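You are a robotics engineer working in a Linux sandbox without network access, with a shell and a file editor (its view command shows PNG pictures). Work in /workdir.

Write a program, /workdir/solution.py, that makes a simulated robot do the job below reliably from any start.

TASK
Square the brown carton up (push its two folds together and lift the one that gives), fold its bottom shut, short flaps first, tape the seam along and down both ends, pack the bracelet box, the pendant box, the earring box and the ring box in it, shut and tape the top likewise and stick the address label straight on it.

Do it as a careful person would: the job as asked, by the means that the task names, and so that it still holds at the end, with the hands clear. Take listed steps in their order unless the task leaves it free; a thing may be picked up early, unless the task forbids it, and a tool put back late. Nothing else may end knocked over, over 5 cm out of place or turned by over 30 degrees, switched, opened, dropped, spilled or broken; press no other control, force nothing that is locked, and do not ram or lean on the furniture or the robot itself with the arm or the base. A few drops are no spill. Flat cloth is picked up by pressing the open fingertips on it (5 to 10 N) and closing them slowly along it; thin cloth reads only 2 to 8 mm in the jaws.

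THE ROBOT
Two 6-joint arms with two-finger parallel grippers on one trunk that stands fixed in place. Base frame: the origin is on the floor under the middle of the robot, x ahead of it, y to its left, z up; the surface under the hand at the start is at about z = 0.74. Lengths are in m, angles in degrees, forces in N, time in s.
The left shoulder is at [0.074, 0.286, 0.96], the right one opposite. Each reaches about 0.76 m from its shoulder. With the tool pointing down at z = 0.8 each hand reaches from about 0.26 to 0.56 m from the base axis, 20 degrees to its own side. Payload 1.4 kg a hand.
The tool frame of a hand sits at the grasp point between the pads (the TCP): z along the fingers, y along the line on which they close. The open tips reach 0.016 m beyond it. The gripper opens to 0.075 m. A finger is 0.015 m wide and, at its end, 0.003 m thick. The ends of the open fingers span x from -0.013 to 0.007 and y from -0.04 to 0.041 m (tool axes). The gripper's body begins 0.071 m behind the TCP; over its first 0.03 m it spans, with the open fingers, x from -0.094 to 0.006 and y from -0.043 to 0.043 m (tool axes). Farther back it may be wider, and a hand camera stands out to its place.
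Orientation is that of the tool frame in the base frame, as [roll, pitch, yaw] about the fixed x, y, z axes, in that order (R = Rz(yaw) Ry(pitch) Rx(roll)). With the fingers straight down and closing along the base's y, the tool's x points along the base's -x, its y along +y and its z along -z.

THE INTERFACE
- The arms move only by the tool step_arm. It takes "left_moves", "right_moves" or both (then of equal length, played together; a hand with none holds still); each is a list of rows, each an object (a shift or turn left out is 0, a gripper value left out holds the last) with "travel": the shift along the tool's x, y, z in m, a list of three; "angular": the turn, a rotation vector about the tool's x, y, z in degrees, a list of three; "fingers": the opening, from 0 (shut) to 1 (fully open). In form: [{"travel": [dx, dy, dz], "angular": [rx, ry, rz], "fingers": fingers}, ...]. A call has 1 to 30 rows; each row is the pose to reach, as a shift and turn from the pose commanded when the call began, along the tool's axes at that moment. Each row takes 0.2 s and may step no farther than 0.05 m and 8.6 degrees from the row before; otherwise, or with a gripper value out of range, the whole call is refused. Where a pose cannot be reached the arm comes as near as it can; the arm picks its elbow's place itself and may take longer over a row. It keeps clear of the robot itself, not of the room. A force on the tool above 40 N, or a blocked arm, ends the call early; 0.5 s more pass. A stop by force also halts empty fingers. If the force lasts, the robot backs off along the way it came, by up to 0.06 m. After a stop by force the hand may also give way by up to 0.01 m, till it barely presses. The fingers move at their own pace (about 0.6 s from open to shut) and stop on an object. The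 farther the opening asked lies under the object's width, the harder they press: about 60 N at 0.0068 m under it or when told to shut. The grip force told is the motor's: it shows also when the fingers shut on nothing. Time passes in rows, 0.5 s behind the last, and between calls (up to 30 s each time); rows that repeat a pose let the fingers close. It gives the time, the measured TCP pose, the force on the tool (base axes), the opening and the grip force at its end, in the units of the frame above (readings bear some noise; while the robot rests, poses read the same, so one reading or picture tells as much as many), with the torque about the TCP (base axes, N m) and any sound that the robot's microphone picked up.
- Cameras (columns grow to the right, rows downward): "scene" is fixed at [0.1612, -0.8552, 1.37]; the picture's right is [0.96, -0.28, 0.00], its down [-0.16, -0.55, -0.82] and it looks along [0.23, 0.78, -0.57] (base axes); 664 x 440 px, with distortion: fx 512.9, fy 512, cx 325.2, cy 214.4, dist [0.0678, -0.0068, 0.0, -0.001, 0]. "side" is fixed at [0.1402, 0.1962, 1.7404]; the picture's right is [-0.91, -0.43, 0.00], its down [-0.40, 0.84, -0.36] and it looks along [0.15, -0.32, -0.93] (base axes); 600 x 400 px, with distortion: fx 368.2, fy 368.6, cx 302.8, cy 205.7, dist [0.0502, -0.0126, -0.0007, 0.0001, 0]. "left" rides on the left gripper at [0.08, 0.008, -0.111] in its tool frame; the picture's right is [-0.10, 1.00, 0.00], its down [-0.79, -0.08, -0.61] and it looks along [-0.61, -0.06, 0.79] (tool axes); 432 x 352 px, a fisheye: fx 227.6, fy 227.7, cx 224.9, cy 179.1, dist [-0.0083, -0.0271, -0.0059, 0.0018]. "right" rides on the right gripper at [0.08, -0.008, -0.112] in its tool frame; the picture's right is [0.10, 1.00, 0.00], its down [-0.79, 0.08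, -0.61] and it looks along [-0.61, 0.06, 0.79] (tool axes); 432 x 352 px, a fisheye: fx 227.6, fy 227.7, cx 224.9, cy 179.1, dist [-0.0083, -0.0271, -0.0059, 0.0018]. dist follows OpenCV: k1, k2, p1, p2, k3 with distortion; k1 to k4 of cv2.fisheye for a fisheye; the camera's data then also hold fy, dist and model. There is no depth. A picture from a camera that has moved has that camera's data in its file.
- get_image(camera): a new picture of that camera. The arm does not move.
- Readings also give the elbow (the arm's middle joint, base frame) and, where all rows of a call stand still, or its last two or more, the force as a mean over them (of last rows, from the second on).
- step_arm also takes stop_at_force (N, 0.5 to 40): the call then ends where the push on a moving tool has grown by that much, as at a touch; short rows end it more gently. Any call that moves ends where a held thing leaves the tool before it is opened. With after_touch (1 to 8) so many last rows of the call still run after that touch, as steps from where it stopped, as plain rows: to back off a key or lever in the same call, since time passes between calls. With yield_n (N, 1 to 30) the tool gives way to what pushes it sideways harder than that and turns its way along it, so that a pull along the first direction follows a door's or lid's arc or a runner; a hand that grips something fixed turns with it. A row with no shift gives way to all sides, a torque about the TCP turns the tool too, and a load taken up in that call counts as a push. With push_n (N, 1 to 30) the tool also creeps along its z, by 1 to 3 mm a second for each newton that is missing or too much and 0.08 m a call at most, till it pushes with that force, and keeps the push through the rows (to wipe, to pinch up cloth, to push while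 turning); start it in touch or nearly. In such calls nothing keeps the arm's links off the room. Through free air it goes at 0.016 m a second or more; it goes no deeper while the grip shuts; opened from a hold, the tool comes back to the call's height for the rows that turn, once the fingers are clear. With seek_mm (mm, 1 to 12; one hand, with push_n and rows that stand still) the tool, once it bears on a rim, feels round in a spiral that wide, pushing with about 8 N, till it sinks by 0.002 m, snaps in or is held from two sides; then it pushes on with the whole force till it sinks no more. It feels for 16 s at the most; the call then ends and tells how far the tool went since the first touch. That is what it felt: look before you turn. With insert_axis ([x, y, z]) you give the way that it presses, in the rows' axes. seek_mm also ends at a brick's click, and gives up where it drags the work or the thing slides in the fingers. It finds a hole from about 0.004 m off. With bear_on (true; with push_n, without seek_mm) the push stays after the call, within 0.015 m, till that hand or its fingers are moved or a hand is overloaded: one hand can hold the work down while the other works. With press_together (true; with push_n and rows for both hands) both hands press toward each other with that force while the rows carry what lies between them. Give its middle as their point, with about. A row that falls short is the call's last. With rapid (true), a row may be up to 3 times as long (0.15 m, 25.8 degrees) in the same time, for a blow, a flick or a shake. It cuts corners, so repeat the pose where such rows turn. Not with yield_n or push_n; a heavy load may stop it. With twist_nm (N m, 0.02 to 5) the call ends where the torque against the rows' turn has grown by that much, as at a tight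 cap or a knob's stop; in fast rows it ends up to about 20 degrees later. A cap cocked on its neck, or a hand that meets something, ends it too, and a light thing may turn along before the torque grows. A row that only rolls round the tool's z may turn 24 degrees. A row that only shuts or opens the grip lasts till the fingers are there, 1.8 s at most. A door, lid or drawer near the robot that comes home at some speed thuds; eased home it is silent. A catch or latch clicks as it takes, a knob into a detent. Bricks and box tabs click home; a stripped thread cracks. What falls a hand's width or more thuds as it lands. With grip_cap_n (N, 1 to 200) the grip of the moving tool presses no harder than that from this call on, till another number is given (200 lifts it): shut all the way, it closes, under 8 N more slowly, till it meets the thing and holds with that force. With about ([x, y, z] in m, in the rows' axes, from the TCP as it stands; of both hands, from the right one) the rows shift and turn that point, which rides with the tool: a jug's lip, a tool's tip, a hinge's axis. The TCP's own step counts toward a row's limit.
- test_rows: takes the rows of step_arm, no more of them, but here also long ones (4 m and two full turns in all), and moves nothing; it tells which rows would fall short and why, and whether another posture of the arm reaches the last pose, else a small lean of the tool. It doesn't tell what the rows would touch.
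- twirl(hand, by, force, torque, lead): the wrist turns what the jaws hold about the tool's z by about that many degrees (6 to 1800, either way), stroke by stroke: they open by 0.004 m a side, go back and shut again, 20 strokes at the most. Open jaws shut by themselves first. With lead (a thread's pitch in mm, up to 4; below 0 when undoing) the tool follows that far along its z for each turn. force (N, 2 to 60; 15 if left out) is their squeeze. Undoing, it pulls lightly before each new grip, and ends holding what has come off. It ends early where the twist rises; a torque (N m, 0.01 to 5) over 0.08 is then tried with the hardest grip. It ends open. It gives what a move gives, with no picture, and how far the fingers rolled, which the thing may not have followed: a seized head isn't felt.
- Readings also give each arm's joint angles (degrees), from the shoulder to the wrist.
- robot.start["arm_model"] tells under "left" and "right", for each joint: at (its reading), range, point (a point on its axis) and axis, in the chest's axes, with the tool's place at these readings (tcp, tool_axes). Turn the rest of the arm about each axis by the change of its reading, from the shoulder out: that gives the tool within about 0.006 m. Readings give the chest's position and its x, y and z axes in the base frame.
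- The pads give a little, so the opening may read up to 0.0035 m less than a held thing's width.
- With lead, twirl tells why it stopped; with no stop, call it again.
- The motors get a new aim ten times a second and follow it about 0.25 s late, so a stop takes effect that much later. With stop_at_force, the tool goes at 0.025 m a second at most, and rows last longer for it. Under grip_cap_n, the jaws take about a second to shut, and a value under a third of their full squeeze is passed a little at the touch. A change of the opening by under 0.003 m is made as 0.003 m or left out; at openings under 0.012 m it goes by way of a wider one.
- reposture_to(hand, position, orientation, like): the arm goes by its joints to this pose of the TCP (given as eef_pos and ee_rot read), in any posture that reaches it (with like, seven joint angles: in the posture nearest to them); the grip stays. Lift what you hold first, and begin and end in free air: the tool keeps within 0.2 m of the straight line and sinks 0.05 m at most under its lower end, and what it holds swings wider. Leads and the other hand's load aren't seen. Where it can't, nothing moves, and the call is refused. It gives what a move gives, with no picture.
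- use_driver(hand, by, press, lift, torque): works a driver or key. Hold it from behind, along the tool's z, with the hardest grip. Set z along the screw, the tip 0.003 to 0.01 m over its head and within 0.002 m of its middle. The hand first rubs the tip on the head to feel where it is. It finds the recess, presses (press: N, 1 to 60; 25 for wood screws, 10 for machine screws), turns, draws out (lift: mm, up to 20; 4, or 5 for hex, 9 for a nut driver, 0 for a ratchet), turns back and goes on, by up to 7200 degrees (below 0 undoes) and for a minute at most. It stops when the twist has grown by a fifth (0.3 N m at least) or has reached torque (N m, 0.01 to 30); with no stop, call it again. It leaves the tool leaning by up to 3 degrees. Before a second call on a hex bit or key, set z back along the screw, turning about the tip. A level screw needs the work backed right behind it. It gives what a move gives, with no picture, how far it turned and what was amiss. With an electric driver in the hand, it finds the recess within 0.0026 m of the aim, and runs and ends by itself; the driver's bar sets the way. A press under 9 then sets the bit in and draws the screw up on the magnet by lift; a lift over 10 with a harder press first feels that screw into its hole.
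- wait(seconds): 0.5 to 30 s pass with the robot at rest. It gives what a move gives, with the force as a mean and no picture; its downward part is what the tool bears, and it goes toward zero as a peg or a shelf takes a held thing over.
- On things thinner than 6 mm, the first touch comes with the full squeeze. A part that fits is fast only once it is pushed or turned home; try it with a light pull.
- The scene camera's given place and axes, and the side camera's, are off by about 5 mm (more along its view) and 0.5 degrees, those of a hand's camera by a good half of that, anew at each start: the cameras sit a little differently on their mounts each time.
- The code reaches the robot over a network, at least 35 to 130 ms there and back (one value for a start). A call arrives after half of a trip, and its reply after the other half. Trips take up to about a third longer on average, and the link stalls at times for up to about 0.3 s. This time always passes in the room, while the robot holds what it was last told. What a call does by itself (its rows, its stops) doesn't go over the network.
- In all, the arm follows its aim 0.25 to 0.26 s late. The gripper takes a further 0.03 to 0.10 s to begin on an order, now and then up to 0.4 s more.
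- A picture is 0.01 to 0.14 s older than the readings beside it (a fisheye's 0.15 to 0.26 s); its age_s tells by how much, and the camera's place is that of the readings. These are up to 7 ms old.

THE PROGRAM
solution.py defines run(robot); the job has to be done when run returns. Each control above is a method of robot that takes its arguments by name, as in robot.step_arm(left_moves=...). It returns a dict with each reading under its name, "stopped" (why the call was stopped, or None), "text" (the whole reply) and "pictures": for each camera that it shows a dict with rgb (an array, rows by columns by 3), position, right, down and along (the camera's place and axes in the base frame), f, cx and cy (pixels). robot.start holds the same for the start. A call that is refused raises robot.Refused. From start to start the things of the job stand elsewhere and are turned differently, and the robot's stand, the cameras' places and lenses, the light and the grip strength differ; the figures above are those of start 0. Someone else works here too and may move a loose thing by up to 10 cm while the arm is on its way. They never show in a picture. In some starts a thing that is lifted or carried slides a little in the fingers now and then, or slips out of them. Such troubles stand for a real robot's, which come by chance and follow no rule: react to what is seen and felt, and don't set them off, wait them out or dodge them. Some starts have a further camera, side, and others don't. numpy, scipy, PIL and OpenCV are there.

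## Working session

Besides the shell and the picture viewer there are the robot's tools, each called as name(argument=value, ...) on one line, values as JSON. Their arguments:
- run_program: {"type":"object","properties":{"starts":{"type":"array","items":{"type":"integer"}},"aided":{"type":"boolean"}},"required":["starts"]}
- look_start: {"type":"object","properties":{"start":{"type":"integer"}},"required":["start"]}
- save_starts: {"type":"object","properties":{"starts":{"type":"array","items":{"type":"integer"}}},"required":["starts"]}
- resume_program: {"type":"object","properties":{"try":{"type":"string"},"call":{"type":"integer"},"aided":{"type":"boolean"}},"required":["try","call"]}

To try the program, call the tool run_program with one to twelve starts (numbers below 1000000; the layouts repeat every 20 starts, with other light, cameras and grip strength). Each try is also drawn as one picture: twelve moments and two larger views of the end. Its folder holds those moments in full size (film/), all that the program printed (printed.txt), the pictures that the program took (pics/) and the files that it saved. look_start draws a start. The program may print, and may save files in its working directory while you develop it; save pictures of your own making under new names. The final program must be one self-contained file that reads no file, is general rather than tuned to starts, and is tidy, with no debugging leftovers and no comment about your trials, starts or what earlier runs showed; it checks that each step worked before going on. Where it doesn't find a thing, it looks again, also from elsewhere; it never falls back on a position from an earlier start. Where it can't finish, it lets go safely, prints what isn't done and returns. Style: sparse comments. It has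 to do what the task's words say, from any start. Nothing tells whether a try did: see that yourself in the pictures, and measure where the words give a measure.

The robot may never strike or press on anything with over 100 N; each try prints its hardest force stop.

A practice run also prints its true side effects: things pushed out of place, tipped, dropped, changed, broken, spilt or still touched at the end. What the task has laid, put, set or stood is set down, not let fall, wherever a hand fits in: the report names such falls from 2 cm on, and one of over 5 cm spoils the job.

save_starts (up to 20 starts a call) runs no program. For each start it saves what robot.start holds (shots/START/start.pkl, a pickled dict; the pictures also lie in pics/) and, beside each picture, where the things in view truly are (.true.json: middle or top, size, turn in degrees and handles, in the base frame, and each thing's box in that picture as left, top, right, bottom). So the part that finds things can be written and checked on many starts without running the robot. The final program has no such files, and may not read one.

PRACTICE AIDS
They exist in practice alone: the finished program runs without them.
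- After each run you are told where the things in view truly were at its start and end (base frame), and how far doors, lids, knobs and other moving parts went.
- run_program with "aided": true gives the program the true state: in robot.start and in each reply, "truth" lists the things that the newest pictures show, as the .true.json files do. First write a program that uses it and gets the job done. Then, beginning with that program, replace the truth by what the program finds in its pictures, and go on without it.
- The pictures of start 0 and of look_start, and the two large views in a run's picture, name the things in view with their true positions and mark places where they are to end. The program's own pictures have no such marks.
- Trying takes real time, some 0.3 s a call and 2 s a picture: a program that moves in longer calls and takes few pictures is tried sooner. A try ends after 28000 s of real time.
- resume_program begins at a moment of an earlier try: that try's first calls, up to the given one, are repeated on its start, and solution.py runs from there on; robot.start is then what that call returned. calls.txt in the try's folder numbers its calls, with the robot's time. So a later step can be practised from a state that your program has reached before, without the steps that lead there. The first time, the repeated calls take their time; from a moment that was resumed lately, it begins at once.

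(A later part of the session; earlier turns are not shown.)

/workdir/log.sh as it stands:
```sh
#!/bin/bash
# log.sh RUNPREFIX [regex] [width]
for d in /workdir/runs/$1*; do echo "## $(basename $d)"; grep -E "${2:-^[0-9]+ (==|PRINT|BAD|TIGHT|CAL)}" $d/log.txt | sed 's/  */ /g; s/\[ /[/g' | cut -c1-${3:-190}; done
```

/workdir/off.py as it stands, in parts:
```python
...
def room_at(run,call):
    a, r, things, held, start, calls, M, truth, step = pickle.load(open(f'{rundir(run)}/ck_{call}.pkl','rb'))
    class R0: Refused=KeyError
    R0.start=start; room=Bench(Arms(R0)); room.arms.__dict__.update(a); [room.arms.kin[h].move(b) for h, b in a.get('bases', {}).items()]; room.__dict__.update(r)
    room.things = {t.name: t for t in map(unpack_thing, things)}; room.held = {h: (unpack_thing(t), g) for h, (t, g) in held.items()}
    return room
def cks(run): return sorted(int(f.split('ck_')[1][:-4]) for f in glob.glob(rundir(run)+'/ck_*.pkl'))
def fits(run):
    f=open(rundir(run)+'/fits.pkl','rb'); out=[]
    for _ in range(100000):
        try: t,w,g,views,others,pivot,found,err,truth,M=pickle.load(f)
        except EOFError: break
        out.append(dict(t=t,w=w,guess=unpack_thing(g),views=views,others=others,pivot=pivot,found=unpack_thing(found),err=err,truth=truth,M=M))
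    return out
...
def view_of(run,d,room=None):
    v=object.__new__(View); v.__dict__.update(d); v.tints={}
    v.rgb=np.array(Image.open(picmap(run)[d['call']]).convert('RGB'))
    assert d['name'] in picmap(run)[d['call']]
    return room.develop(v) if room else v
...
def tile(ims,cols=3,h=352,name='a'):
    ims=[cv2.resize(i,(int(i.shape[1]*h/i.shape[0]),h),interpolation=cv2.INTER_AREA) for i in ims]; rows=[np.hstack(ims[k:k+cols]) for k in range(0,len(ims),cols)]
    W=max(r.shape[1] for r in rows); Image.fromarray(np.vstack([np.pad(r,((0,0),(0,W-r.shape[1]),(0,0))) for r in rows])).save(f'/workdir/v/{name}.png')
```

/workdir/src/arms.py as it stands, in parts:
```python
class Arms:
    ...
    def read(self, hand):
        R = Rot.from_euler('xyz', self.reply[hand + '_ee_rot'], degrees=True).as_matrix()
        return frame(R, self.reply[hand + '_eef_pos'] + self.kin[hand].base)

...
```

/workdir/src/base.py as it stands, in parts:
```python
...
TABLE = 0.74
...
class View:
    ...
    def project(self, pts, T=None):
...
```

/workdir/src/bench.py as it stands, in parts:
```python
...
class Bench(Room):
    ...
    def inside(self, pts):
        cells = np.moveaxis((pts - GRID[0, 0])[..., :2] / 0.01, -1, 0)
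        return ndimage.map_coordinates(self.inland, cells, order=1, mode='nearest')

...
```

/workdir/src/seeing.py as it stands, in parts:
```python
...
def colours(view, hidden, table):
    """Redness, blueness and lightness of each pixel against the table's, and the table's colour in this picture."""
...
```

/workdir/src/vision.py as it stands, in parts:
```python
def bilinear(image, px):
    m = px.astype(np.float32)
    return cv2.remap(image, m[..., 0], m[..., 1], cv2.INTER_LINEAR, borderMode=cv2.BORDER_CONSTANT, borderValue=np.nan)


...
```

run_program(starts=[21,22,29,35,20,23,26,27,28,30,33,37], aided=true)

```text
start 21: the program ran to its end; ended at 707 s after 428 calls; force stops 0; side effects: none; picture: runs/076_start21/film.png
truly, at the start (base frame, m): brown carton middle [0.479, -0.097, 0.742], turned -118.0 degrees; bracelet box middle [0.665, -0.213, 0.753], turned 64.0 degrees; brown carton inside top [0.442, -0.077, 0.813], turned -118.0 degrees; pendant box middle [0.36, 0.153, 0.755], turned 131.0 degrees; earring box middle [0.668, -0.007, 0.754], turned 151.0 degrees; ring box middle [0.441, 0.302, 0.759], turned 41.0 degrees; address label middle [0.598, 0.128, 0.815], turned -79.0 degrees; brown carton back bottom flap middle [0.34, -0.181, 0.751], turned to 0.0 degrees (shut 90.0, open 0.0); brown carton back wall middle [0.414, -0.22, 0.751], turned to 178.0 degrees (shut 90.0, open 0.0); brown carton front bottom flap middle [0.405, -0.057, 0.742], turned to 0.0 degrees (shut 90.0, open 0.0); brown carton back top flap middle [0.488, -0.26, 0.751], turned to 0.0 degrees (shut 90.0, open 0.0); brown carton left bottom flap middle [0.423, -0.033, 0.748], turned to 0.0 degrees (shut 90.0, open 0.0); brown carton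 left wall middle [0.493, -0.07, 0.748], turned to 2.0 degrees (shut 90.0, open 0.0); brown carton front top flap middle [0.553, -0.136, 0.742], turned to 0.0 degrees (shut 90.0, open 0.0); brown carton left top flap middle [0.564, -0.108, 0.748], turned to 0.0 degrees (shut 90.0, open 0.0); red tape gun middle [0.493, -0.435, 0.769], turned 16.0 degrees
truly, at the end (base frame, m): brown carton middle [0.483, -0.131, 0.742], turned -107.0 degrees; bracelet box middle [0.665, -0.213, 0.753], turned 64.0 degrees; brown carton inside top [0.442, -0.119, 0.813], turned -107.0 degrees; pendant box middle [0.36, 0.153, 0.755], turned 131.0 degrees; earring box middle [0.668, -0.007, 0.754], turned 151.0 degrees; ring box middle [0.441, 0.302, 0.759], turned 41.0 degrees; address label middle [0.598, 0.128, 0.815], turned -79.0 degrees; care box middle [0.475, 0.505, 0.755], turned -90.0 degrees; red tape gun middle [0.496, -0.534, 0.769], turned 25.0 degrees; brown carton right wall middle [0.433, -0.294, 0.744], turned to 2.0 degrees (shut 90.0, open 0.0); brown carton right bottom flap middle [0.357, -0.271, 0.744], turned to -0.0 degrees (shut 90.0, open 0.0); brown carton back wall middle [0.442, -0.265, 0.751], turned to 178.0 degrees (shut 90.0, open 0.0); brown carton back bottom flap middle [0.362, -0.241, 0.751], turned to 0.0 degrees (shut 90.0, open 0.0)
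truly, parts that move: brown carton back bottom flap turns from 90 (shut) to 0 (open) degrees: 0 at the start, 0 to 0 on the way, 0 at the end; brown carton back wall turns from 90 (shut) to 0 (open) degrees: 178 at the start, 178 to 178 on the way, 178 at the end; brown carton front bottom flap turns from 90 (shut) to 0 (open) degrees: 0 at the start, 0 to 0.1 on the way, 0.1 at the end; brown carton back top flap turns from 90 (shut) to 0 (open) degrees: 0 at the start, 0 to 0 on the way, 0 at the end; brown carton left bottom flap turns from 90 (shut) to 0 (open) degrees: 0 at the start, 0 to 0 on the way, 0 at the end; brown carton left wall turns from 90 (shut) to 0 (open) degrees: 2 at the start, 2 to 2 on the way, 2 at the end; brown carton front top flap turns from 90 (shut) to 0 (open) degrees: 0 at the start, 0 to 0.1 on the way, 0.1 at the end; brown carton left top flap turns from 90 (shut) to 0 (open) degrees: 0 at the start, 0 to 0 on the way, 0 at the end
[257] square: the carton does not come to where it can be squared
[405] square: the earring box does not stay where it was seen
[697] square: the earring box does not stay where it was seen
[706] STOPPED in square the carton up - the earring box does not stay where it was seen

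start 22: the program ran to its end; ended at 309 s after 195 calls; force stops 0; side effects: parcel bracelet on the floor; picture: runs/076_start22/film.png
truly, at the start (base frame, m): brown carton middle [0.318, -0.079, 0.742], turned -108.0 degrees; bracelet box middle [0.496, -0.176, 0.753], turned 27.0 degrees; brown carton inside top [0.278, -0.066, 0.813], turned -108.0 degrees; pendant box middle [0.208, 0.223, 0.755], turned -54.0 degrees; earring box middle [0.356, 0.223, 0.754], turned -62.0 degrees; ring box middle [0.274, 0.103, 0.759], turned -108.0 degrees; address label middle [0.485, 0.142, 0.815], turned -94.0 degrees; brown carton back top flap middle [0.354, -0.238, 0.751], turned to 0.0 degrees (shut 90.0, open 0.0); brown carton back wall middle [0.275, -0.212, 0.751], turned to 178.0 degrees (shut 90.0, open 0.0); brown carton front top flap middle [0.397, -0.105, 0.742], turned to 0.0 degrees (shut 90.0, open 0.0); brown carton left top flap middle [0.403, -0.075, 0.748], turned to 0.0 degrees (shut 90.0, open 0.0); brown carton left wall middle [0.327, -0.05, 0.748], turned to 2.0 degrees (shut 90.0, open 0.0); brown carton back bottom flap middle [0.195, -0.186, 0.751], turned to 0.0 degrees (shut 90.0, open 0.0); brown carton front bottom flap middle [0.238, -0.053, 0.742], turned to 0.0 degrees (shut 90.0, open 0.0); brown carton left bottom flap middle [0.251, -0.026, 0.748], turned to 0.0 degrees (shut 90.0, open 0.0); label feeder middle [0.518, 0.14, 0.777], turned -94.0 degrees
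truly, at the end (base frame, m): brown carton middle [0.318, -0.079, 0.742], turned -108.0 degrees; bracelet box middle [0.43, -0.709, 0.021], turned 116.0 degrees; brown carton inside top [0.278, -0.066, 0.813], turned -108.0 degrees; pendant box middle [0.208, 0.223, 0.755], turned -54.0 degrees; earring box middle [0.356, 0.223, 0.754], turned -62.0 degrees; ring box middle [0.274, 0.103, 0.759], turned -108.0 degrees; address label middle [0.485, 0.142, 0.815], turned -94.0 degrees; care box middle [0.325, 0.505, 0.755], turned -90.0 degrees; label feeder middle [0.518, 0.14, 0.777], turned -94.0 degrees; red tape gun middle [0.364, -0.509, 0.769], turned 14.0 degrees; brown carton right top flap middle [0.341, -0.265, 0.744], turned to -0.0 degrees (shut 90.0, open 0.0); brown carton back top flap middle [0.354, -0.238, 0.751], turned to 0.0 degrees (shut 90.0, open 0.0); brown carton left bottom flap middle [0.251, -0.026, 0.748], turned to 0.0 degrees (shut 90.0, open 0.0)
truly, parts that move: brown carton back top flap turns from 90 (shut) to 0 (open) degrees: 0 at the start, 0 to 0 on the way, 0 at the end; brown carton back wall turns from 90 (shut) to 0 (open) degrees: 178 at the start, 178 to 178 on the way, 178 at the end; brown carton front top flap turns from 90 (shut) to 0 (open) degrees: 0 at the start, 0 to 0 on the way, 0 at the end; brown carton left top flap turns from 90 (shut) to 0 (open) degrees: 0 at the start, 0 to 0 on the way, 0 at the end; brown carton left wall turns from 90 (shut) to 0 (open) degrees: 2 at the start, 2 to 2 on the way, 2 at the end; brown carton back bottom flap turns from 90 (shut) to 0 (open) degrees: 0 at the start, 0 to 0 on the way, 0 at the end; brown carton front bottom flap turns from 90 (shut) to 0 (open) degrees: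 0 at the start, 0 to 0 on the way, 0 at the end; brown carton left bottom flap turns from 90 (shut) to 0 (open) degrees: 0 at the start, 0 to 0 on the way, 0 at the end
[176] square: the bracelet box cannot be found
[238] square: the bracelet box cannot be found
[299] square: the bracelet box cannot be found
[308] STOPPED in square the carton up - the bracelet box cannot be found

start 29: the program ran to its end; ended at 386 s after 247 calls; force stops 0; side effects: parcel bracelet on the floor; parcel bracelet was dropped, not set down; picture: runs/076_start29/film.png
truly, at the start (base frame, m): bracelet box middle [0.537, -0.121, 0.753], turned -98.0 degrees; brown carton inside top [0.34, -0.037, 0.813], turned -99.0 degrees; pendant box middle [0.326, 0.285, 0.755], turned -139.0 degrees; earring box middle [0.567, -0.006, 0.754], turned -116.0 degrees; ring box middle [0.275, 0.166, 0.759], turned -162.0 degrees; address label middle [0.478, 0.196, 0.815], turned -88.0 degrees; brown carton front bottom flap middle [0.299, -0.031, 0.742], turned to 0.0 degrees (shut 90.0, open 0.0); brown carton left bottom flap middle [0.307, -0.002, 0.748], turned to 0.0 degrees (shut 90.0, open 0.0); brown carton back bottom flap middle [0.278, -0.169, 0.751], turned to 0.0 degrees (shut 90.0, open 0.0); brown carton left wall middle [0.386, -0.014, 0.748], turned to 2.0 degrees (shut 90.0, open 0.0); brown carton back wall middle [0.361, -0.182, 0.751], turned to 178.0 degrees (shut 90.0, open 0.0); brown carton right bottom flap middle [0.278, -0.2, 0.744], turned to -0.0 degrees (shut 90.0, open 0.0); brown carton right wall middle [0.357, -0.212, 0.744], turned to 2.0 degrees (shut 90.0, open 0.0); brown carton front top flap middle [0.465, -0.056, 0.742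], turned to 0.0 degrees (shut 90.0, open 0.0); brown carton left top flap middle [0.465, -0.026, 0.748], turned to 0.0 degrees (shut 90.0, open 0.0); brown carton back top flap middle [0.444, -0.194, 0.751], turned to 0.0 degrees (shut 90.0, open 0.0)
truly, at the end (base frame, m): brown carton middle [0.382, -0.043, 0.742], turned -99.0 degrees; bracelet box middle [0.356, -0.671, 0.013], turned 30.0 degrees; brown carton inside top [0.34, -0.037, 0.813], turned -99.0 degrees; pendant box middle [0.326, 0.285, 0.755], turned -139.0 degrees; earring box middle [0.583, -0.404, 0.754], turned -33.0 degrees; ring box middle [0.275, 0.166, 0.759], turned -162.0 degrees; address label middle [0.478, 0.196, 0.815], turned -88.0 degrees; care box middle [0.375, 0.555, 0.755], turned -90.0 degrees; red tape gun middle [0.361, -0.52, 0.769], turned 9.0 degrees; label feeder middle [0.511, 0.198, 0.777], turned -88.0 degrees; brown carton left bottom flap middle [0.307, -0.002, 0.748], turned to 0.0 degrees (shut 90.0, open 0.0); brown carton left wall middle [0.386, -0.014, 0.748], turned to 2.0 degrees (shut 90.0, open 0.0)
truly, parts that move: brown carton front bottom flap turns from 90 (shut) to 0 (open) degrees: 0 at the start, 0 to 0 on the way, 0 at the end; brown carton left bottom flap turns from 90 (shut) to 0 (open) degrees: 0 at the start, 0 to 0 on the way, 0 at the end; brown carton back bottom flap turns from 90 (shut) to 0 (open) degrees: 0 at the start, 0 to 0 on the way, 0 at the end; brown carton left wall turns from 90 (shut) to 0 (open) degrees: 2 at the start, 2 to 2 on the way, 2 at the end; brown carton back wall turns from 90 (shut) to 0 (open) degrees: 178 at the start, 178 to 178 on the way, 178 at the end; brown carton right bottom flap turns from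 90 (shut) to 0 (open) degrees: -0 at the start, -0 to -0 on the way, -0 at the end; brown carton right wall turns from 90 (shut) to 0 (open) degrees: 2 at the start, 2 to 2 on the way, 2 at the end; brown carton front top flap turns from 90 (shut) to 0 (open) degrees: 0 at the start, 0 to 0 on the way, 0 at the end
[250] square: the bracelet box cannot be found
[313] square: the bracelet box cannot be found
[376] square: the bracelet box cannot be found
[385] STOPPED in square the carton up - the bracelet box cannot be found

start 35: the program ran to its end; ended at 301 s after 190 calls; force stops 0; side effects: parcel bracelet on the floor; parcel bracelet was dropped, not set down; picture: runs/076_start35/film.png
truly, at the start (base frame, m): brown carton middle [0.374, -0.056, 0.742], turned -87.0 degrees; bracelet box middle [0.573, -0.144, 0.753], turned -53.0 degrees; brown carton inside top [0.332, -0.058, 0.813], turned -87.0 degrees; pendant box middle [0.277, 0.172, 0.755], turned 65.0 degrees; earring box middle [0.379, 0.131, 0.754], turned 77.0 degrees; ring box middle [0.598, 0.003, 0.759], turned -8.0 degrees; address label middle [0.486, 0.19, 0.815], turned -109.0 degrees; red tape gun middle [0.388, -0.422, 0.769], turned 21.0 degrees; care box middle [0.375, 0.505, 0.755], turned -90.0 degrees; brown carton right bottom flap middle [0.302, -0.229, 0.744], turned to -0.0 degrees (shut 90.0, open 0.0); brown carton back bottom flap middle [0.297, -0.2, 0.751], turned to 0.0 degrees (shut 90.0, open 0.0); brown carton back wall middle [0.38, -0.196, 0.751], turned to 178.0 degrees (shut 90.0, open 0.0); brown carton back top flap middle [0.464, -0.192, 0.751], turned to 0.0 degrees (shut 90.0, open 0.0)
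truly, at the end (base frame, m): brown carton middle [0.374, -0.056, 0.742], turned -87.0 degrees; bracelet box middle [0.437, -0.724, 0.013], turned -100.0 degrees; brown carton inside top [0.332, -0.058, 0.813], turned -87.0 degrees; pendant box middle [0.277, 0.172, 0.755], turned 65.0 degrees; earring box middle [0.379, 0.131, 0.754], turned 77.0 degrees; ring box middle [0.598, 0.003, 0.759], turned -8.0 degrees; address label middle [0.486, 0.19, 0.815], turned -109.0 degrees; care box middle [0.375, 0.505, 0.755], turned -90.0 degrees; label feeder middle [0.517, 0.179, 0.777], turned -109.0 degrees; red tape gun middle [0.387, -0.519, 0.769], turned 22.0 degrees; brown carton left bottom flap middle [0.293, -0.03, 0.748], turned to 0.0 degrees (shut 90.0, open 0.0)
truly, parts that move: brown carton right bottom flap turns from 90 (shut) to 0 (open) degrees: -0 at the start, -0 to -0 on the way, -0 at the end; brown carton back bottom flap turns from 90 (shut) to 0 (open) degrees: 0 at the start, 0 to 0 on the way, 0 at the end; brown carton back wall turns from 90 (shut) to 0 (open) degrees: 178 at the start, 178 to 178 on the way, 178 at the end; brown carton back top flap turns from 90 (shut) to 0 (open) degrees: 0 at the start, 0 to 0 on the way, 0 at the end; brown carton left bottom flap turns from 90 (shut) to 0 (open) degrees: 0 at the start, 0 to 0 on the way, 0 at the end; brown carton left top flap turns from 90 (shut) to 0 (open) degrees: 0 at the start, 0 to 0 on the way, 0 at the end; brown carton front top flap turns from 90 (shut) to 0 (open) degrees: 0 at the start, 0 to 0 on the way, 0 at the end; brown carton left wall turns from 90 (shut) to 0 (open) degrees: 2 at the start, 2 to 2 on the way, 2 at the end
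[170] square: the bracelet box cannot be found
[230] square: the bracelet box cannot be found
[292] square: the bracelet box cannot be found
[300] STOPPED in square the carton up - the bracelet box cannot be found

start 20: the program ran to its end; ended at 1087 s after 707 calls; force stops 0; side effects: none; picture: runs/076_start20/film.png
truly, at the start (base frame, m): brown carton middle [0.32, -0.175, 0.742], turned -82.0 degrees; bracelet box middle [0.547, -0.076, 0.753], turned 70.0 degrees; brown carton inside top [0.278, -0.181, 0.813], turned -82.0 degrees; pendant box middle [0.292, 0.188, 0.755], turned 79.0 degrees; earring box middle [0.271, -0.025, 0.754], turned -85.0 degrees; ring box middle [0.353, 0.105, 0.759], turned -112.0 degrees; address label middle [0.505, 0.125, 0.815], turned -80.0 degrees; brown carton back wall middle [0.338, -0.314, 0.751], turned to 178.0 degrees (shut 90.0, open 0.0); brown carton back bottom flap middle [0.255, -0.325, 0.751], turned to 0.0 degrees (shut 90.0, open 0.0); brown carton left wall middle [0.316, -0.145, 0.748], turned to 2.0 degrees (shut 90.0, open 0.0); brown carton right wall middle [0.342, -0.344, 0.744], turned to 2.0 degrees (shut 90.0, open 0.0); brown carton front bottom flap middle [0.237, -0.186, 0.742], turned to 0.0 degrees (shut 90.0, open 0.0); brown carton left bottom flap middle [0.236, -0.156, 0.748], turned to 0.0 degrees (shut 90.0, open 0.0); brown carton right bottom flap middle [0.263, -0.354, 0.744], turned to -0.0 degrees (shut 90.0, open 0.0); brown carton back top flap middle [0.421, -0.302, 0.751], turned to 0.0 degrees (shut 90.0, open 0.0); brown carton front top flap middle [0.403, -0.164, 0.742], turned to 0.0 degrees (shut 90.0, open 0.0)
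truly, at the end (base frame, m): brown carton middle [0.377, -0.247, 0.859], turned -37.0 degrees; bracelet box middle [0.413, 0.217, 0.753], turned 61.0 degrees; brown carton inside top [0.42, -0.19, 0.901], turned -37.0 degrees; pendant box middle [0.292, 0.188, 0.755], turned 79.0 degrees; earring box middle [0.265, 0.0, 0.754], turned -60.0 degrees; ring box middle [0.353, 0.105, 0.759], turned -112.0 degrees; address label middle [0.505, 0.125, 0.815], turned -80.0 degrees; care box middle [0.375, 0.455, 0.755], turned -90.0 degrees; brown carton front bottom flap middle [0.399, -0.218, 0.907], turned to 90.0 degrees (shut 90.0, open 0.0); brown carton right bottom flap middle [0.477, -0.23, 0.903], turned to 90.0 degrees (shut 90.0, open 0.0); brown carton left bottom flap middle [0.369, -0.153, 0.903], turned to 90.0 degrees (shut 90.0, open 0.0); brown carton back bottom flap middle [0.447, -0.164, 0.907], turned to 90.3 degrees (shut 90.0, open 0.0); brown carton right wall middle [0.505, -0.252, 0.859], turned to 87.3 degrees (shut 90.0, open 0.0); label feeder middle [0.538, 0.131, 0.777], turned -80.0 degrees; red tape gun middle [0.375, -0.505, 0.769], turned 13.0 degrees; brown carton left wall middle [0.341, -0.13, 0.859], turned to 87.3 degrees (shut 90.0, open 0.0)
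truly, parts that move: brown carton back wall turns from 90 (shut) to 0 (open) degrees: 178 at the start, 45 to 178 on the way, 92.7 at the end; brown carton back bottom flap turns from 90 (shut) to 0 (open) degrees: 0 at the start, -1.9 to 90.4 on the way, 90.3 at the end; brown carton left wall turns from 90 (shut) to 0 (open) degrees: 2 at the start, 2 to 135 on the way, 87.3 at the end; brown carton right wall turns from 90 (shut) to 0 (open) degrees: 2 at the start, 2 to 135 on the way, 87.3 at the end; brown carton front bottom flap turns from 90 (shut) to 0 (open) degrees: 0 at the start, -2.3 to 90.3 on the way, 90 at the end; brown carton left bottom flap turns from 90 (shut) to 0 (open) degrees: 0 at the start, 0 to 134.1 on the way, 90 at the end; brown carton right bottom flap turns from 90 (shut) to 0 (open) degrees: -0 at the start, -5.6 to 142.7 on the way, 90 at the end; brown carton back top flap turns from 90 (shut) to 0 (open) degrees: 0 at the start, -0.7 to 2.1 on the way, 1.7 at the end
[97] take_stock: the tape gun cannot be found
[267] square: the carton does not come to where it can be squared
[834] tape: the tape has not stuck all the way
[1000] tape: the tape has not stuck all the way
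[1047] tape: the right arm cannot reach that far
[1086] STOPPED in tape the bottom - the right arm cannot reach that far

start 23: the program ran to its end; ended at 504 s after 322 calls; force stops 0; side effects: none; picture: runs/076_start23/film.png
truly, at the start (base frame, m): brown carton middle [0.355, -0.157, 0.742], turned -97.0 degrees; bracelet box middle [0.587, -0.077, 0.753], turned -92.0 degrees; brown carton inside top [0.313, -0.152, 0.813], turned -97.0 degrees; pendant box middle [0.275, 0.18, 0.755], turned 67.0 degrees; earring box middle [0.352, 0.04, 0.754], turned -28.0 degrees; ring box middle [0.262, 0.01, 0.759], turned -89.0 degrees; address label middle [0.529, 0.102, 0.815], turned -71.0 degrees; care box middle [0.375, 0.455, 0.755], turned -90.0 degrees; brown carton back wall middle [0.338, -0.296, 0.751], turned to 178.0 degrees (shut 90.0, open 0.0); brown carton back bottom flap middle [0.255, -0.285, 0.751], turned to 0.0 degrees (shut 90.0, open 0.0); brown carton front bottom flap middle [0.272, -0.147, 0.742], turned to 0.0 degrees (shut 90.0, open 0.0); brown carton left wall middle [0.359, -0.127, 0.748], turned to 2.0 degrees (shut 90.0, open 0.0); brown carton back top flap middle [0.421, -0.306, 0.751], turned to 0.0 degrees (shut 90.0, open 0.0); brown carton left bottom flap middle [0.279, -0.117, 0.748], turned to 0.0 degrees (shut 90.0, open 0.0); brown carton front top flap middle [0.438, -0.167, 0.742], turned to 0.0 degrees (shut 90.0, open 0.0); brown carton left top flap middle [0.438, -0.137, 0.748], turned to 0.0 degrees (shut 90.0, open 0.0)
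truly, at the end (base frame, m): brown carton middle [0.345, -0.235, 0.859], turned -76.0 degrees; bracelet box middle [0.41, 0.123, 0.753], turned -60.0 degrees; brown carton inside top [0.415, -0.218, 0.901], turned -76.0 degrees; pendant box middle [0.275, 0.18, 0.755], turned 67.0 degrees; earring box middle [0.352, 0.04, 0.754], turned -28.0 degrees; ring box middle [0.262, 0.01, 0.759], turned -89.0 degrees; address label middle [0.529, 0.102, 0.815], turned -71.0 degrees; brown carton front bottom flap middle [0.345, -0.235, 0.943], turned to -1.4 degrees (shut 90.0, open 0.0); care box middle [0.375, 0.455, 0.755], turned -90.0 degrees; brown carton right bottom flap middle [0.432, -0.284, 0.905], turned to 86.7 degrees (shut 90.0, open 0.0); brown carton right wall middle [0.44, -0.318, 0.859], turned to 88.3 degrees (shut 90.0, open 0.0); brown carton back bottom flap middle [0.487, -0.204, 0.943], turned to -1.4 degrees (shut 90.0, open 0.0); brown carton left bottom flap middle [0.399, -0.155, 0.908], turned to 83.1 degrees (shut 90.0, open 0.0); brown carton back wall middle [0.486, -0.204, 0.859], turned to 91.7 degrees (shut 90.0, open 0.0); brown carton right top flap middle [0.44, -0.318, 0.779], turned to 0.1 degrees (shut 90.0, open 0.0); brown carton left wall middle [0.391, -0.121, 0.859], turned to 88.3 degrees (shut 90.0, open 0.0)
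truly, parts that move: brown carton back wall turns from 90 (shut) to 0 (open) degrees: 178 at the start, 45 to 178 on the way, 91.7 at the end; brown carton back bottom flap turns from 90 (shut) to 0 (open) degrees: 0 at the start, -2.6 to 0 on the way, -1.4 at the end; brown carton front bottom flap turns from 90 (shut) to 0 (open) degrees: 0 at the start, -3.1 to 0.2 on the way, -1.4 at the end; brown carton left wall turns from 90 (shut) to 0 (open) degrees: 2 at the start, 2 to 135 on the way, 88.3 at the end; brown carton back top flap turns from 90 (shut) to 0 (open) degrees: 0 at the start, 0 to 1.5 on the way, 1.2 at the end; brown carton left bottom flap turns from 90 (shut) to 0 (open) degrees: 0 at the start, -0.6 to 138.4 on the way, 83.1 at the end; brown carton front top flap turns from 90 (shut) to 0 (open) degrees: 0 at the start, -0.6 to 1.3 on the way, -0.3 at the end; brown carton left top flap turns from 90 (shut) to 0 (open) degrees: 0 at the start, 0 to 0 on the way, -0 at the end
[115] square: stopped in row 5 (right hand): the held thing left the tool; the commanded pose is now the measured one
[143] square: there is no room to move the bracelet box
[450] fold_pair: the right arm cannot reach that far
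[476] fold_pair: there is no room to push the flaps in
[494] fold_pair: there is no room to push the flaps in
[503] STOPPED in fold the bottom shut - there is no room to push the flaps in

start 26: the program ran to its end; ended at 92 s after 69 calls; force stops 0; side effects: none; picture: runs/076_start26/film.png
truly, at the start (base frame, m): bracelet box middle [0.647, -0.183, 0.753], turned 74.0 degrees; brown carton inside top [0.423, -0.02, 0.813], turned -90.0 degrees; pendant box middle [0.446, 0.216, 0.755], turned -179.0 degrees; earring box middle [0.628, 0.05, 0.754], turned -37.0 degrees; ring box middle [0.332, 0.187, 0.759], turned 105.0 degrees; address label middle [0.598, 0.185, 0.815], turned -90.0 degrees; brown carton left bottom flap middle [0.385, 0.01, 0.748], turned to 0.0 degrees (shut 90.0, open 0.0); brown carton front bottom flap middle [0.381, -0.02, 0.742], turned to 0.0 degrees (shut 90.0, open 0.0); brown carton left wall middle [0.465, 0.01, 0.748], turned to 2.0 degrees (shut 90.0, open 0.0); red tape gun middle [0.499, -0.373, 0.769], turned 5.0 degrees; brown carton left top flap middle [0.545, 0.01, 0.748], turned to 0.0 degrees (shut 90.0, open 0.0); brown carton back bottom flap middle [0.381, -0.16, 0.751], turned to 0.0 degrees (shut 90.0, open 0.0); label feeder middle [0.631, 0.185, 0.777], turned -90.0 degrees; brown carton front top flap middle [0.549, -0.02, 0.742], turned to 0.0 degrees (shut 90.0, open 0.0); brown carton back wall middle [0.465, -0.16, 0.751], turned to 178.0 degrees (shut 90.0, open 0.0)
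truly, at the end (base frame, m): bracelet box middle [0.647, -0.183, 0.753], turned 74.0 degrees; brown carton inside top [0.423, -0.02, 0.813], turned -90.0 degrees; pendant box middle [0.446, 0.216, 0.755], turned -179.0 degrees; earring box middle [0.628, 0.05, 0.754], turned -37.0 degrees; ring box middle [0.332, 0.187, 0.759], turned 105.0 degrees; address label middle [0.598, 0.185, 0.815], turned -90.0 degrees; care box middle [0.475, 0.555, 0.755], turned -90.0 degrees; brown carton left bottom flap middle [0.385, 0.01, 0.748], turned to 0.0 degrees (shut 90.0, open 0.0)
truly, parts that move: brown carton left bottom flap turns from 90 (shut) to 0 (open) degrees: 0 at the start, 0 to 0 on the way, 0 at the end; brown carton front bottom flap turns from 90 (shut) to 0 (open) degrees: 0 at the start, 0 to 0 on the way, 0 at the end; brown carton left wall turns from 90 (shut) to 0 (open) degrees: 2 at the start, 2 to 2 on the way, 2 at the end; brown carton left top flap turns from 90 (shut) to 0 (open) degrees: 0 at the start, 0 to 0 on the way, 0 at the end; brown carton back bottom flap turns from 90 (shut) to 0 (open) degrees: 0 at the start, 0 to 0 on the way, 0 at the end; brown carton front top flap turns from 90 (shut) to 0 (open) degrees: 0 at the start, 0 to 0 on the way, 0 at the end; brown carton back wall turns from 90 (shut) to 0 (open) degrees: 178 at the start, 178 to 178 on the way, 178 at the end; brown carton right bottom flap turns from 90 (shut) to 0 (open) degrees: -0 at the start, -0 to -0 on the way, -0 at the end
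[59] move_gun: there is no room to move the tape gun
[75] move_gun: there is no room to move the tape gun
[83] move_gun: there is no room to move the tape gun
[91] STOPPED in find the things - there is no room to move the tape gun

start 27: the program ran to its end; ended at 330 s after 215 calls; force stops 0; side effects: parcel bracelet on the floor; picture: runs/076_start27/film.png
truly, at the start (base frame, m): brown carton middle [0.339, -0.139, 0.742], turned -98.0 degrees; bracelet box middle [0.544, -0.09, 0.753], turned -156.0 degrees; brown carton inside top [0.298, -0.133, 0.813], turned -98.0 degrees; pendant box middle [0.288, 0.217, 0.755], turned -174.0 degrees; earring box middle [0.422, 0.039, 0.754], turned -173.0 degrees; ring box middle [0.311, 0.108, 0.759], turned -140.0 degrees; address label middle [0.501, 0.055, 0.815], turned -90.0 degrees; brown carton left wall middle [0.344, -0.109, 0.748], turned to 2.0 degrees (shut 90.0, open 0.0); brown carton back wall middle [0.32, -0.278, 0.751], turned to 178.0 degrees (shut 90.0, open 0.0); brown carton front top flap middle [0.422, -0.151, 0.742], turned to 0.0 degrees (shut 90.0, open 0.0); brown carton left top flap middle [0.423, -0.121, 0.748], turned to 0.0 degrees (shut 90.0, open 0.0); brown carton back top flap middle [0.403, -0.289, 0.751], turned to 0.0 degrees (shut 90.0, open 0.0); brown carton front bottom flap middle [0.256, -0.128, 0.742], turned to 0.0 degrees (shut 90.0, open 0.0); brown carton left bottom flap middle [0.264, -0.098, 0.748], turned to 0.0 degrees (shut 90.0, open 0.0); brown carton back bottom flap middle [0.237, -0.266, 0.751], turned to 0.0 degrees (shut 90.0, open 0.0); care box middle [0.375, 0.455, 0.755], turned -90.0 degrees
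truly, at the end (base frame, m): brown carton middle [0.339, -0.139, 0.742], turned -98.0 degrees; brown carton inside top [0.298, -0.133, 0.813], turned -98.0 degrees; pendant box middle [0.288, 0.217, 0.755], turned -174.0 degrees; earring box middle [0.422, 0.039, 0.754], turned -173.0 degrees; ring box middle [0.311, 0.108, 0.759], turned -140.0 degrees; address label middle [0.501, 0.055, 0.815], turned -90.0 degrees; care box middle [0.375, 0.455, 0.755], turned -90.0 degrees; red tape gun middle [0.362, -0.567, 0.769], turned 8.0 degrees; brown carton right top flap middle [0.395, -0.319, 0.744], turned to -0.0 degrees (shut 90.0, open 0.0); brown carton back top flap middle [0.403, -0.289, 0.751], turned to 0.0 degrees (shut 90.0, open 0.0); brown carton right wall middle [0.316, -0.308, 0.744], turned to 2.0 degrees (shut 90.0, open 0.0); brown carton back wall middle [0.32, -0.278, 0.751], turned to 178.0 degrees (shut 90.0, open 0.0); brown carton right bottom flap middle [0.237, -0.296, 0.744], turned to -0.0 degrees (shut 90.0, open 0.0); brown carton back bottom flap middle [0.237, -0.266, 0.751], turned to 0.0 degrees (shut 90.0, open 0.0)
truly, parts that move: brown carton left wall turns from 90 (shut) to 0 (open) degrees: 2 at the start, 2 to 2 on the way, 2 at the end; brown carton back wall turns from 90 (shut) to 0 (open) degrees: 178 at the start, 178 to 178 on the way, 178 at the end; brown carton front top flap turns from 90 (shut) to 0 (open) degrees: 0 at the start, 0 to 0 on the way, 0 at the end; brown carton left top flap turns from 90 (shut) to 0 (open) degrees: 0 at the start, 0 to 0 on the way, 0 at the end; brown carton back top flap turns from 90 (shut) to 0 (open) degrees: 0 at the start, 0 to 0 on the way, 0 at the end; brown carton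 front bottom flap turns from 90 (shut) to 0 (open) degrees: 0 at the start, 0 to 0 on the way, 0 at the end; brown carton left bottom flap turns from 90 (shut) to 0 (open) degrees: 0 at the start, 0 to 0 on the way, 0 at the end; brown carton back bottom flap turns from 90 (shut) to 0 (open) degrees: 0 at the start, 0 to 0 on the way, 0 at the end
[186] square: the bracelet box cannot be found
[253] square: the bracelet box cannot be found
[321] square: the bracelet box cannot be found
[329] STOPPED in square the carton up - the bracelet box cannot be found

start 28: the program ran to its end; ended at 485 s after 309 calls; force stops 0; side effects: none; picture: runs/076_start28/film.png
truly, at the start (base frame, m): brown carton middle [0.415, -0.17, 0.742], turned -90.0 degrees; bracelet box middle [0.6, -0.24, 0.753], turned -88.0 degrees; brown carton inside top [0.373, -0.17, 0.813], turned -90.0 degrees; pendant box middle [0.588, -0.088, 0.755], turned -180.0 degrees; earring box middle [0.335, 0.187, 0.754], turned 80.0 degrees; ring box middle [0.381, 0.097, 0.759], turned 13.0 degrees; address label middle [0.548, 0.035, 0.815], turned -90.0 degrees; brown carton back bottom flap middle [0.331, -0.31, 0.751], turned to 0.0 degrees (shut 90.0, open 0.0); brown carton front bottom flap middle [0.331, -0.17, 0.742], turned to 0.0 degrees (shut 90.0, open 0.0); brown carton right bottom flap middle [0.335, -0.34, 0.744], turned to -0.0 degrees (shut 90.0, open 0.0); brown carton left bottom flap middle [0.335, -0.14, 0.748], turned to 0.0 degrees (shut 90.0, open 0.0); brown carton back wall middle [0.415, -0.31, 0.751], turned to 178.0 degrees (shut 90.0, open 0.0); brown carton right wall middle [0.415, -0.34, 0.744], turned to 2.0 degrees (shut 90.0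, open 0.0); brown carton left wall middle [0.415, -0.14, 0.748], turned to 2.0 degrees (shut 90.0, open 0.0); label feeder middle [0.581, 0.035, 0.777], turned -90.0 degrees; brown carton back top flap middle [0.499, -0.31, 0.751], turned to 0.0 degrees (shut 90.0, open 0.0)
truly, at the end (base frame, m): brown carton middle [0.32, -0.155, 0.859], turned -87.0 degrees; bracelet box middle [0.313, 0.025, 0.753], turned 1.0 degrees; brown carton inside top [0.392, -0.151, 0.901], turned -87.0 degrees; pendant box middle [0.458, 0.168, 0.755], turned 120.0 degrees; earring box middle [0.335, 0.187, 0.754], turned 80.0 degrees; ring box middle [0.381, 0.097, 0.759], turned 13.0 degrees; address label middle [0.548, 0.035, 0.815], turned -90.0 degrees; care box middle [0.425, 0.405, 0.755], turned -90.0 degrees; brown carton right wall middle [0.398, -0.254, 0.859], turned to 88.4 degrees (shut 90.0, open 0.0); brown carton right bottom flap middle [0.397, -0.218, 0.903], turned to 90.5 degrees (shut 90.0, open 0.0); brown carton front bottom flap middle [0.319, -0.155, 0.943], turned to -1.5 degrees (shut 90.0, open 0.0); red tape gun middle [0.45, -0.621, 0.769], turned 16.0 degrees; brown carton left wall middle [0.386, -0.051, 0.859], turned to 88.4 degrees (shut 90.0, open 0.0); brown carton right top flap middle [0.398, -0.254, 0.779], turned to 0.1 degrees (shut 90.0, open 0.0); brown carton left bottom flap middle [0.387, -0.086, 0.907], turned to 83.6 degrees (shut 90.0, open 0.0)
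truly, parts that move: brown carton back bottom flap turns from 90 (shut) to 0 (open) degrees: 0 at the start, -4.3 to 0 on the way, -1.5 at the end; brown carton front bottom flap turns from 90 (shut) to 0 (open) degrees: 0 at the start, -1.6 to 0.2 on the way, -1.5 at the end; brown carton right bottom flap turns from 90 (shut) to 0 (open) degrees: -0 at the start, -0.1 to 149.7 on the way, 90.5 at the end; brown carton left bottom flap turns from 90 (shut) to 0 (open) degrees: 0 at the start, -0.9 to 138.9 on the way, 83.6 at the end; brown carton back wall turns from 90 (shut) to 0 (open) degrees: 178 at the start, 45 to 178 on the way, 91.6 at the end; brown carton right wall turns from 90 (shut) to 0 (open) degrees: 2 at the start, 2 to 135 on the way, 88.4 at the end; brown carton left wall turns from 90 (shut) to 0 (open) degrees: 2 at the start, 2 to 135 on the way, 88.4 at the end; brown carton back top flap turns from 90 (shut) to 0 (open) degrees: 0 at the start, 0 to 1.7 on the way, 1.7 at the end
[189] square: the left arm cannot reach that far
[446] bend: there is no room to fold a flap
[466] bend: there is no room to fold a flap
[475] bend: there is no room to fold a flap
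[484] STOPPED in fold the bottom shut - there is no room to fold a flap

start 30: the program ran to its end; ended at 113 s after 97 calls; force stops 0; side effects: none; picture: runs/076_start30/film.png
truly, at the start (base frame, m): brown carton middle [0.341, -0.158, 0.742], turned -94.0 degrees; bracelet box middle [0.536, -0.262, 0.753], turned 118.0 degrees; brown carton inside top [0.299, -0.155, 0.813], turned -94.0 degrees; pendant box middle [0.284, 0.085, 0.755], turned 54.0 degrees; earring box middle [0.391, 0.112, 0.754], turned -40.0 degrees; ring box middle [0.236, -0.021, 0.759], turned -162.0 degrees; address label middle [0.511, 0.008, 0.815], turned -94.0 degrees; care box middle [0.375, 0.405, 0.755], turned -90.0 degrees; brown carton back wall middle [0.331, -0.298, 0.751], turned to 178.0 degrees (shut 90.0, open 0.0); brown carton right wall middle [0.328, -0.328, 0.744], turned to 2.0 degrees (shut 90.0, open 0.0); brown carton back bottom flap middle [0.247, -0.291, 0.751], turned to 0.0 degrees (shut 90.0, open 0.0); brown carton back top flap middle [0.414, -0.304, 0.751], turned to 0.0 degrees (shut 90.0, open 0.0); brown carton right bottom flap middle [0.249, -0.322, 0.744], turned to -0.0 degrees (shut 90.0, open 0.0); brown carton right top flap middle [0.408, -0.334, 0.744], turned to -0.0 degrees (shut 90.0, open 0.0); brown carton front bottom flap middle [0.258, -0.152, 0.742], turned to 0.0 degrees (shut 90.0, open 0.0); brown carton left wall middle [0.344, -0.128, 0.748], turned to 2.0 degrees (shut 90.0, open 0.0)
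truly, at the end (base frame, m): brown carton middle [0.341, -0.158, 0.742], turned -94.0 degrees; bracelet box middle [0.536, -0.262, 0.753], turned 118.0 degrees; brown carton inside top [0.299, -0.155, 0.813], turned -94.0 degrees; pendant box middle [0.284, 0.085, 0.755], turned 54.0 degrees; earring box middle [0.391, 0.112, 0.754], turned -40.0 degrees; ring box middle [0.236, -0.021, 0.759], turned -162.0 degrees; address label middle [0.511, 0.008, 0.815], turned -94.0 degrees; care box middle [0.375, 0.405, 0.755], turned -90.0 degrees; red tape gun middle [0.36, -0.559, 0.769], turned 17.0 degrees; brown carton right bottom flap middle [0.249, -0.322, 0.744], turned to -0.0 degrees (shut 90.0, open 0.0); brown carton back bottom flap middle [0.247, -0.291, 0.751], turned to 0.0 degrees (shut 90.0, open 0.0); brown carton right wall middle [0.328, -0.328, 0.744], turned to 2.0 degrees (shut 90.0, open 0.0); brown carton back wall middle [0.331, -0.298, 0.751], turned to 178.0 degrees (shut 90.0, open 0.0); brown carton right top flap middle [0.408, -0.334, 0.744], turned to -0.0 degrees (shut 90.0, open 0.0)
truly, parts that move: brown carton back wall turns from 90 (shut) to 0 (open) degrees: 178 at the start, 178 to 178 on the way, 178 at the end; brown carton right wall turns from 90 (shut) to 0 (open) degrees: 2 at the start, 2 to 2 on the way, 2 at the end; brown carton back bottom flap turns from 90 (shut) to 0 (open) degrees: 0 at the start, 0 to 0 on the way, 0 at the end; brown carton back top flap turns from 90 (shut) to 0 (open) degrees: 0 at the start, 0 to 0 on the way, 0 at the end; brown carton right bottom flap turns from 90 (shut) to 0 (open) degrees: -0 at the start, -0 to -0 on the way, -0 at the end; brown carton right top flap turns from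 90 (shut) to 0 (open) degrees: -0 at the start, -0 to -0 on the way, -0 at the end; brown carton front bottom flap turns from 90 (shut) to 0 (open) degrees: 0 at the start, 0 to 0 on the way, 0 at the end; brown carton left wall turns from 90 (shut) to 0 (open) degrees: 2 at the start, 2 to 2 on the way, 2 at the end
[83] square: there is no room to square the carton
[93] square: there is no room to square the carton
[103] square: there is no room to square the carton
[112] STOPPED in square the carton up - there is no room to square the carton

start 33: the program ran to its end; ended at 352 s after 239 calls; force stops 0; side effects: parcel pendant on the floor; parcel pendant was dropped, not set down; picture: runs/076_start33/film.png
truly, at the start (base frame, m): brown carton middle [0.315, -0.07, 0.742], turned -90.0 degrees; bracelet box middle [0.511, -0.198, 0.753], turned 160.0 degrees; brown carton inside top [0.273, -0.07, 0.813], turned -90.0 degrees; pendant box middle [0.492, -0.004, 0.755], turned -122.0 degrees; earring box middle [0.367, 0.262, 0.754], turned 177.0 degrees; ring box middle [0.205, 0.209, 0.759], turned 5.0 degrees; address label middle [0.448, 0.135, 0.815], turned -90.0 degrees; label feeder middle [0.481, 0.135, 0.777], turned -90.0 degrees; brown carton back wall middle [0.315, -0.21, 0.751], turned to 178.0 degrees (shut 90.0, open 0.0); brown carton back bottom flap middle [0.231, -0.21, 0.751], turned to 0.0 degrees (shut 90.0, open 0.0); brown carton left wall middle [0.315, -0.04, 0.748], turned to 2.0 degrees (shut 90.0, open 0.0); brown carton right wall middle [0.315, -0.24, 0.744], turned to 2.0 degrees (shut 90.0, open 0.0); brown carton right bottom flap middle [0.235, -0.24, 0.744], turned to -0.0 degrees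 (shut 90.0, open 0.0); brown carton front bottom flap middle [0.231, -0.07, 0.742], turned to 0.0 degrees (shut 90.0, open 0.0); brown carton left bottom flap middle [0.235, -0.04, 0.748], turned to 0.0 degrees (shut 90.0, open 0.0); brown carton back top flap middle [0.399, -0.21, 0.751], turned to 0.0 degrees (shut 90.0, open 0.0)
truly, at the end (base frame, m): bracelet box middle [0.306, 0.102, 0.753], turned 180.0 degrees; brown carton inside top [0.417, -0.13, 0.813], turned -101.0 degrees; earring box middle [0.367, 0.262, 0.754], turned 177.0 degrees; ring box middle [0.205, 0.209, 0.759], turned 5.0 degrees; address label middle [0.448, 0.135, 0.815], turned -90.0 degrees; care box middle [0.325, 0.505, 0.755], turned -90.0 degrees; red tape gun middle [0.348, -0.519, 0.769], turned 15.0 degrees; label feeder middle [0.481, 0.135, 0.777], turned -90.0 degrees; brown carton right bottom flap middle [0.348, -0.29, 0.744], turned to -0.0 degrees (shut 90.0, open 0.0); brown carton back bottom flap middle [0.349, -0.26, 0.751], turned to 0.0 degrees (shut 90.0, open 0.0)
truly, parts that move: brown carton back wall turns from 90 (shut) to 0 (open) degrees: 178 at the start, 178 to 178 on the way, 178 at the end; brown carton back bottom flap turns from 90 (shut) to 0 (open) degrees: 0 at the start, 0 to 0 on the way, 0 at the end; brown carton left wall turns from 90 (shut) to 0 (open) degrees: 2 at the start, 2 to 2 on the way, 2 at the end; brown carton right wall turns from 90 (shut) to 0 (open) degrees: 2 at the start, 2 to 2 on the way, 2 at the end; brown carton right bottom flap turns from 90 (shut) to 0 (open) degrees: -0 at the start, -0 to -0 on the way, -0 at the end; brown carton front bottom flap turns from 90 (shut) to 0 (open) degrees: 0 at the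 start, 0 to 0 on the way, 0 at the end; brown carton left bottom flap turns from 90 (shut) to 0 (open) degrees: 0 at the start, 0 to 0 on the way, 0 at the end; brown carton back top flap turns from 90 (shut) to 0 (open) degrees: 0 at the start, 0 to 0 on the way, 0 at the end
[220] square: the pendant box cannot be found
[281] square: the pendant box cannot be found
[342] square: the pendant box cannot be found
[351] STOPPED in square the carton up - the pendant box cannot be found

start 37: the program ran to its end; ended at 860 s after 546 calls; force stops 0; side effects: none; picture: runs/076_start37/film.png
truly, at the start (base frame, m): brown carton middle [0.468, -0.131, 0.742], turned -91.0 degrees; bracelet box middle [0.666, -0.05, 0.753], turned 44.0 degrees; brown carton inside top [0.426, -0.131, 0.813], turned -91.0 degrees; pendant box middle [0.543, 0.116, 0.755], turned 130.0 degrees; earring box middle [0.398, 0.126, 0.754], turned -22.0 degrees; ring box middle [0.356, 0.236, 0.759], turned -83.0 degrees; address label middle [0.639, 0.101, 0.815], turned -88.0 degrees; brown carton left bottom flap middle [0.389, -0.1, 0.748], turned to 0.0 degrees (shut 90.0, open 0.0); brown carton front bottom flap middle [0.384, -0.13, 0.742], turned to 0.0 degrees (shut 90.0, open 0.0); brown carton back bottom flap middle [0.382, -0.27, 0.751], turned to 0.0 degrees (shut 90.0, open 0.0); brown carton left wall middle [0.469, -0.101, 0.748], turned to 2.0 degrees (shut 90.0, open 0.0); care box middle [0.475, 0.455, 0.755], turned -90.0 degrees; brown carton back wall middle [0.466, -0.271, 0.751], turned to 178.0 degrees (shut 90.0, open 0.0); brown carton left top flap middle [0.549, -0.103, 0.748], turned to 0.0 degrees (shut 90.0, open 0.0);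 brown carton front top flap middle [0.552, -0.133, 0.742], turned to 0.0 degrees (shut 90.0, open 0.0); brown carton back top flap middle [0.55, -0.273, 0.751], turned to 0.0 degrees (shut 90.0, open 0.0)
truly, at the end (base frame, m): brown carton middle [0.466, -0.143, 0.859], turned -44.0 degrees; bracelet box middle [0.485, 0.22, 0.753], turned 59.0 degrees; brown carton inside top [0.515, -0.091, 0.901], turned -44.0 degrees; pendant box middle [0.543, 0.116, 0.755], turned 130.0 degrees; earring box middle [0.398, 0.126, 0.754], turned -22.0 degrees; ring box middle [0.356, 0.236, 0.759], turned -83.0 degrees; address label middle [0.639, 0.101, 0.815], turned -88.0 degrees; care box middle [0.475, 0.455, 0.755], turned -90.0 degrees; brown carton front bottom flap middle [0.49, -0.117, 0.907], turned to 90.0 degrees (shut 90.0, open 0.0); brown carton left wall middle [0.444, -0.023, 0.859], turned to 87.2 degrees (shut 90.0, open 0.0); brown carton right bottom flap middle [0.567, -0.137, 0.903], turned to 90.0 degrees (shut 90.0, open 0.0); brown carton left bottom flap middle [0.469, -0.048, 0.903], turned to 89.8 degrees (shut 90.0, open 0.0)
truly, parts that move: brown carton left bottom flap turns from 90 (shut) to 0 (open) degrees: 0 at the start, 0 to 135.4 on the way, 89.8 at the end; brown carton front bottom flap turns from 90 (shut) to 0 (open) degrees: 0 at the start, -0.8 to 90.3 on the way, 90 at the end; brown carton back bottom flap turns from 90 (shut) to 0 (open) degrees: 0 at the start, -1.9 to 90.4 on the way, 90.1 at the end; brown carton left wall turns from 90 (shut) to 0 (open) degrees: 2 at the start, 2 to 135 on the way, 87.2 at the end; brown carton back wall turns from 90 (shut) to 0 (open) degrees: 178 at the start, 45 to 178 on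 the way, 92.8 at the end; brown carton left top flap turns from 90 (shut) to 0 (open) degrees: 0 at the start, 0 to 0 on the way, -0 at the end; brown carton front top flap turns from 90 (shut) to 0 (open) degrees: 0 at the start, -4.6 to 1.8 on the way, 0.1 at the end; brown carton back top flap turns from 90 (shut) to 0 (open) degrees: 0 at the start, 0 to 3 on the way, 1.9 at the end
[129] square: left hand out of reach, approached as far as the arm can
[490] tape: stopped in row 2 (left hand): the arm was blocked (hand on something outside); the commanded pose is now the measured one
[567] tape: stopped in row 2 (left hand): the arm was blocked (hand on something outside); the commanded pose is now the measured one
[780] tip_over: the carton did not go over
[816] tip_over: the carton did not go over
[848] tip_over: the carton did not go over
[858] STOPPED in turn the carton over - the carton did not go over
```

```bash
cd /workdir; cat > /tmp/tb.py <<'E'
exec(open('/workdir/off.py').read())
ims=[]
for s in (22,29,35,27,33,28):
    run=f'076_start{s}'; room=room_at(run,cks(run)[1]); F=[f for f in fits(run) if f['w']=='take_stock'][-1]
    views=[view_of(run,d,room) for d in F['views']]
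    G=np.stack(np.meshgrid(np.arange(0.85,0.05,-0.004),np.arange(0.6,-0.9,-0.004),TABLE,indexing='ij'),-1)[:,:,0]
    acc=[]
    for v in views:
        px=v.project(G); im=bilinear(v.rgb.astype(np.float32),px); bad=~np.isfinite(bilinear(v.colours[...,0],px)); im[bad]=np.nan; acc.append(im)
    im=np.nan_to_num(np.nanmedian(acc,0)).astype(np.uint8).copy()
    ins=room.inside(G); im[(np.abs(ins)<0.002)]=(255,0,0)
    for y in (-0.5,-0.6,-0.7): im[::4,int((0.6-y)/0.004)]=(0,255,255)
    cv2.putText(im,str(s),(5,15),0,0.5,(255,255,0),1); ims.append(im)
tile(ims,3,250)
E
python3 /tmp/tb.py 2>/dev/null; ./log.sh 076 "CAL" 150 | grep -v "^##" | grep bias | tr '\n' ' '
```

```text
60 CAL bias (1,1,0) 0.3 156 CAL bias (0,2,0) 0.2 55 CAL bias (2,3,0) -0.1 57 CAL bias (-1,0,0) -0.3 59 CAL bias (2,2,0) 0.3 59 CAL bias (-1,0,0) 0.0 59 CAL bias (2,4,0) 0.3 57 CAL bias (0,2,0) 0.1 62 CAL bias (1,2,0) 0.2 57 CAL bias (4,5,0) 0.2 59 CAL bias (3,-0,0) 0.1 54 CAL bias (1,3,0) -0.1 61 CAL bias (1,3,0) 0.0 
```

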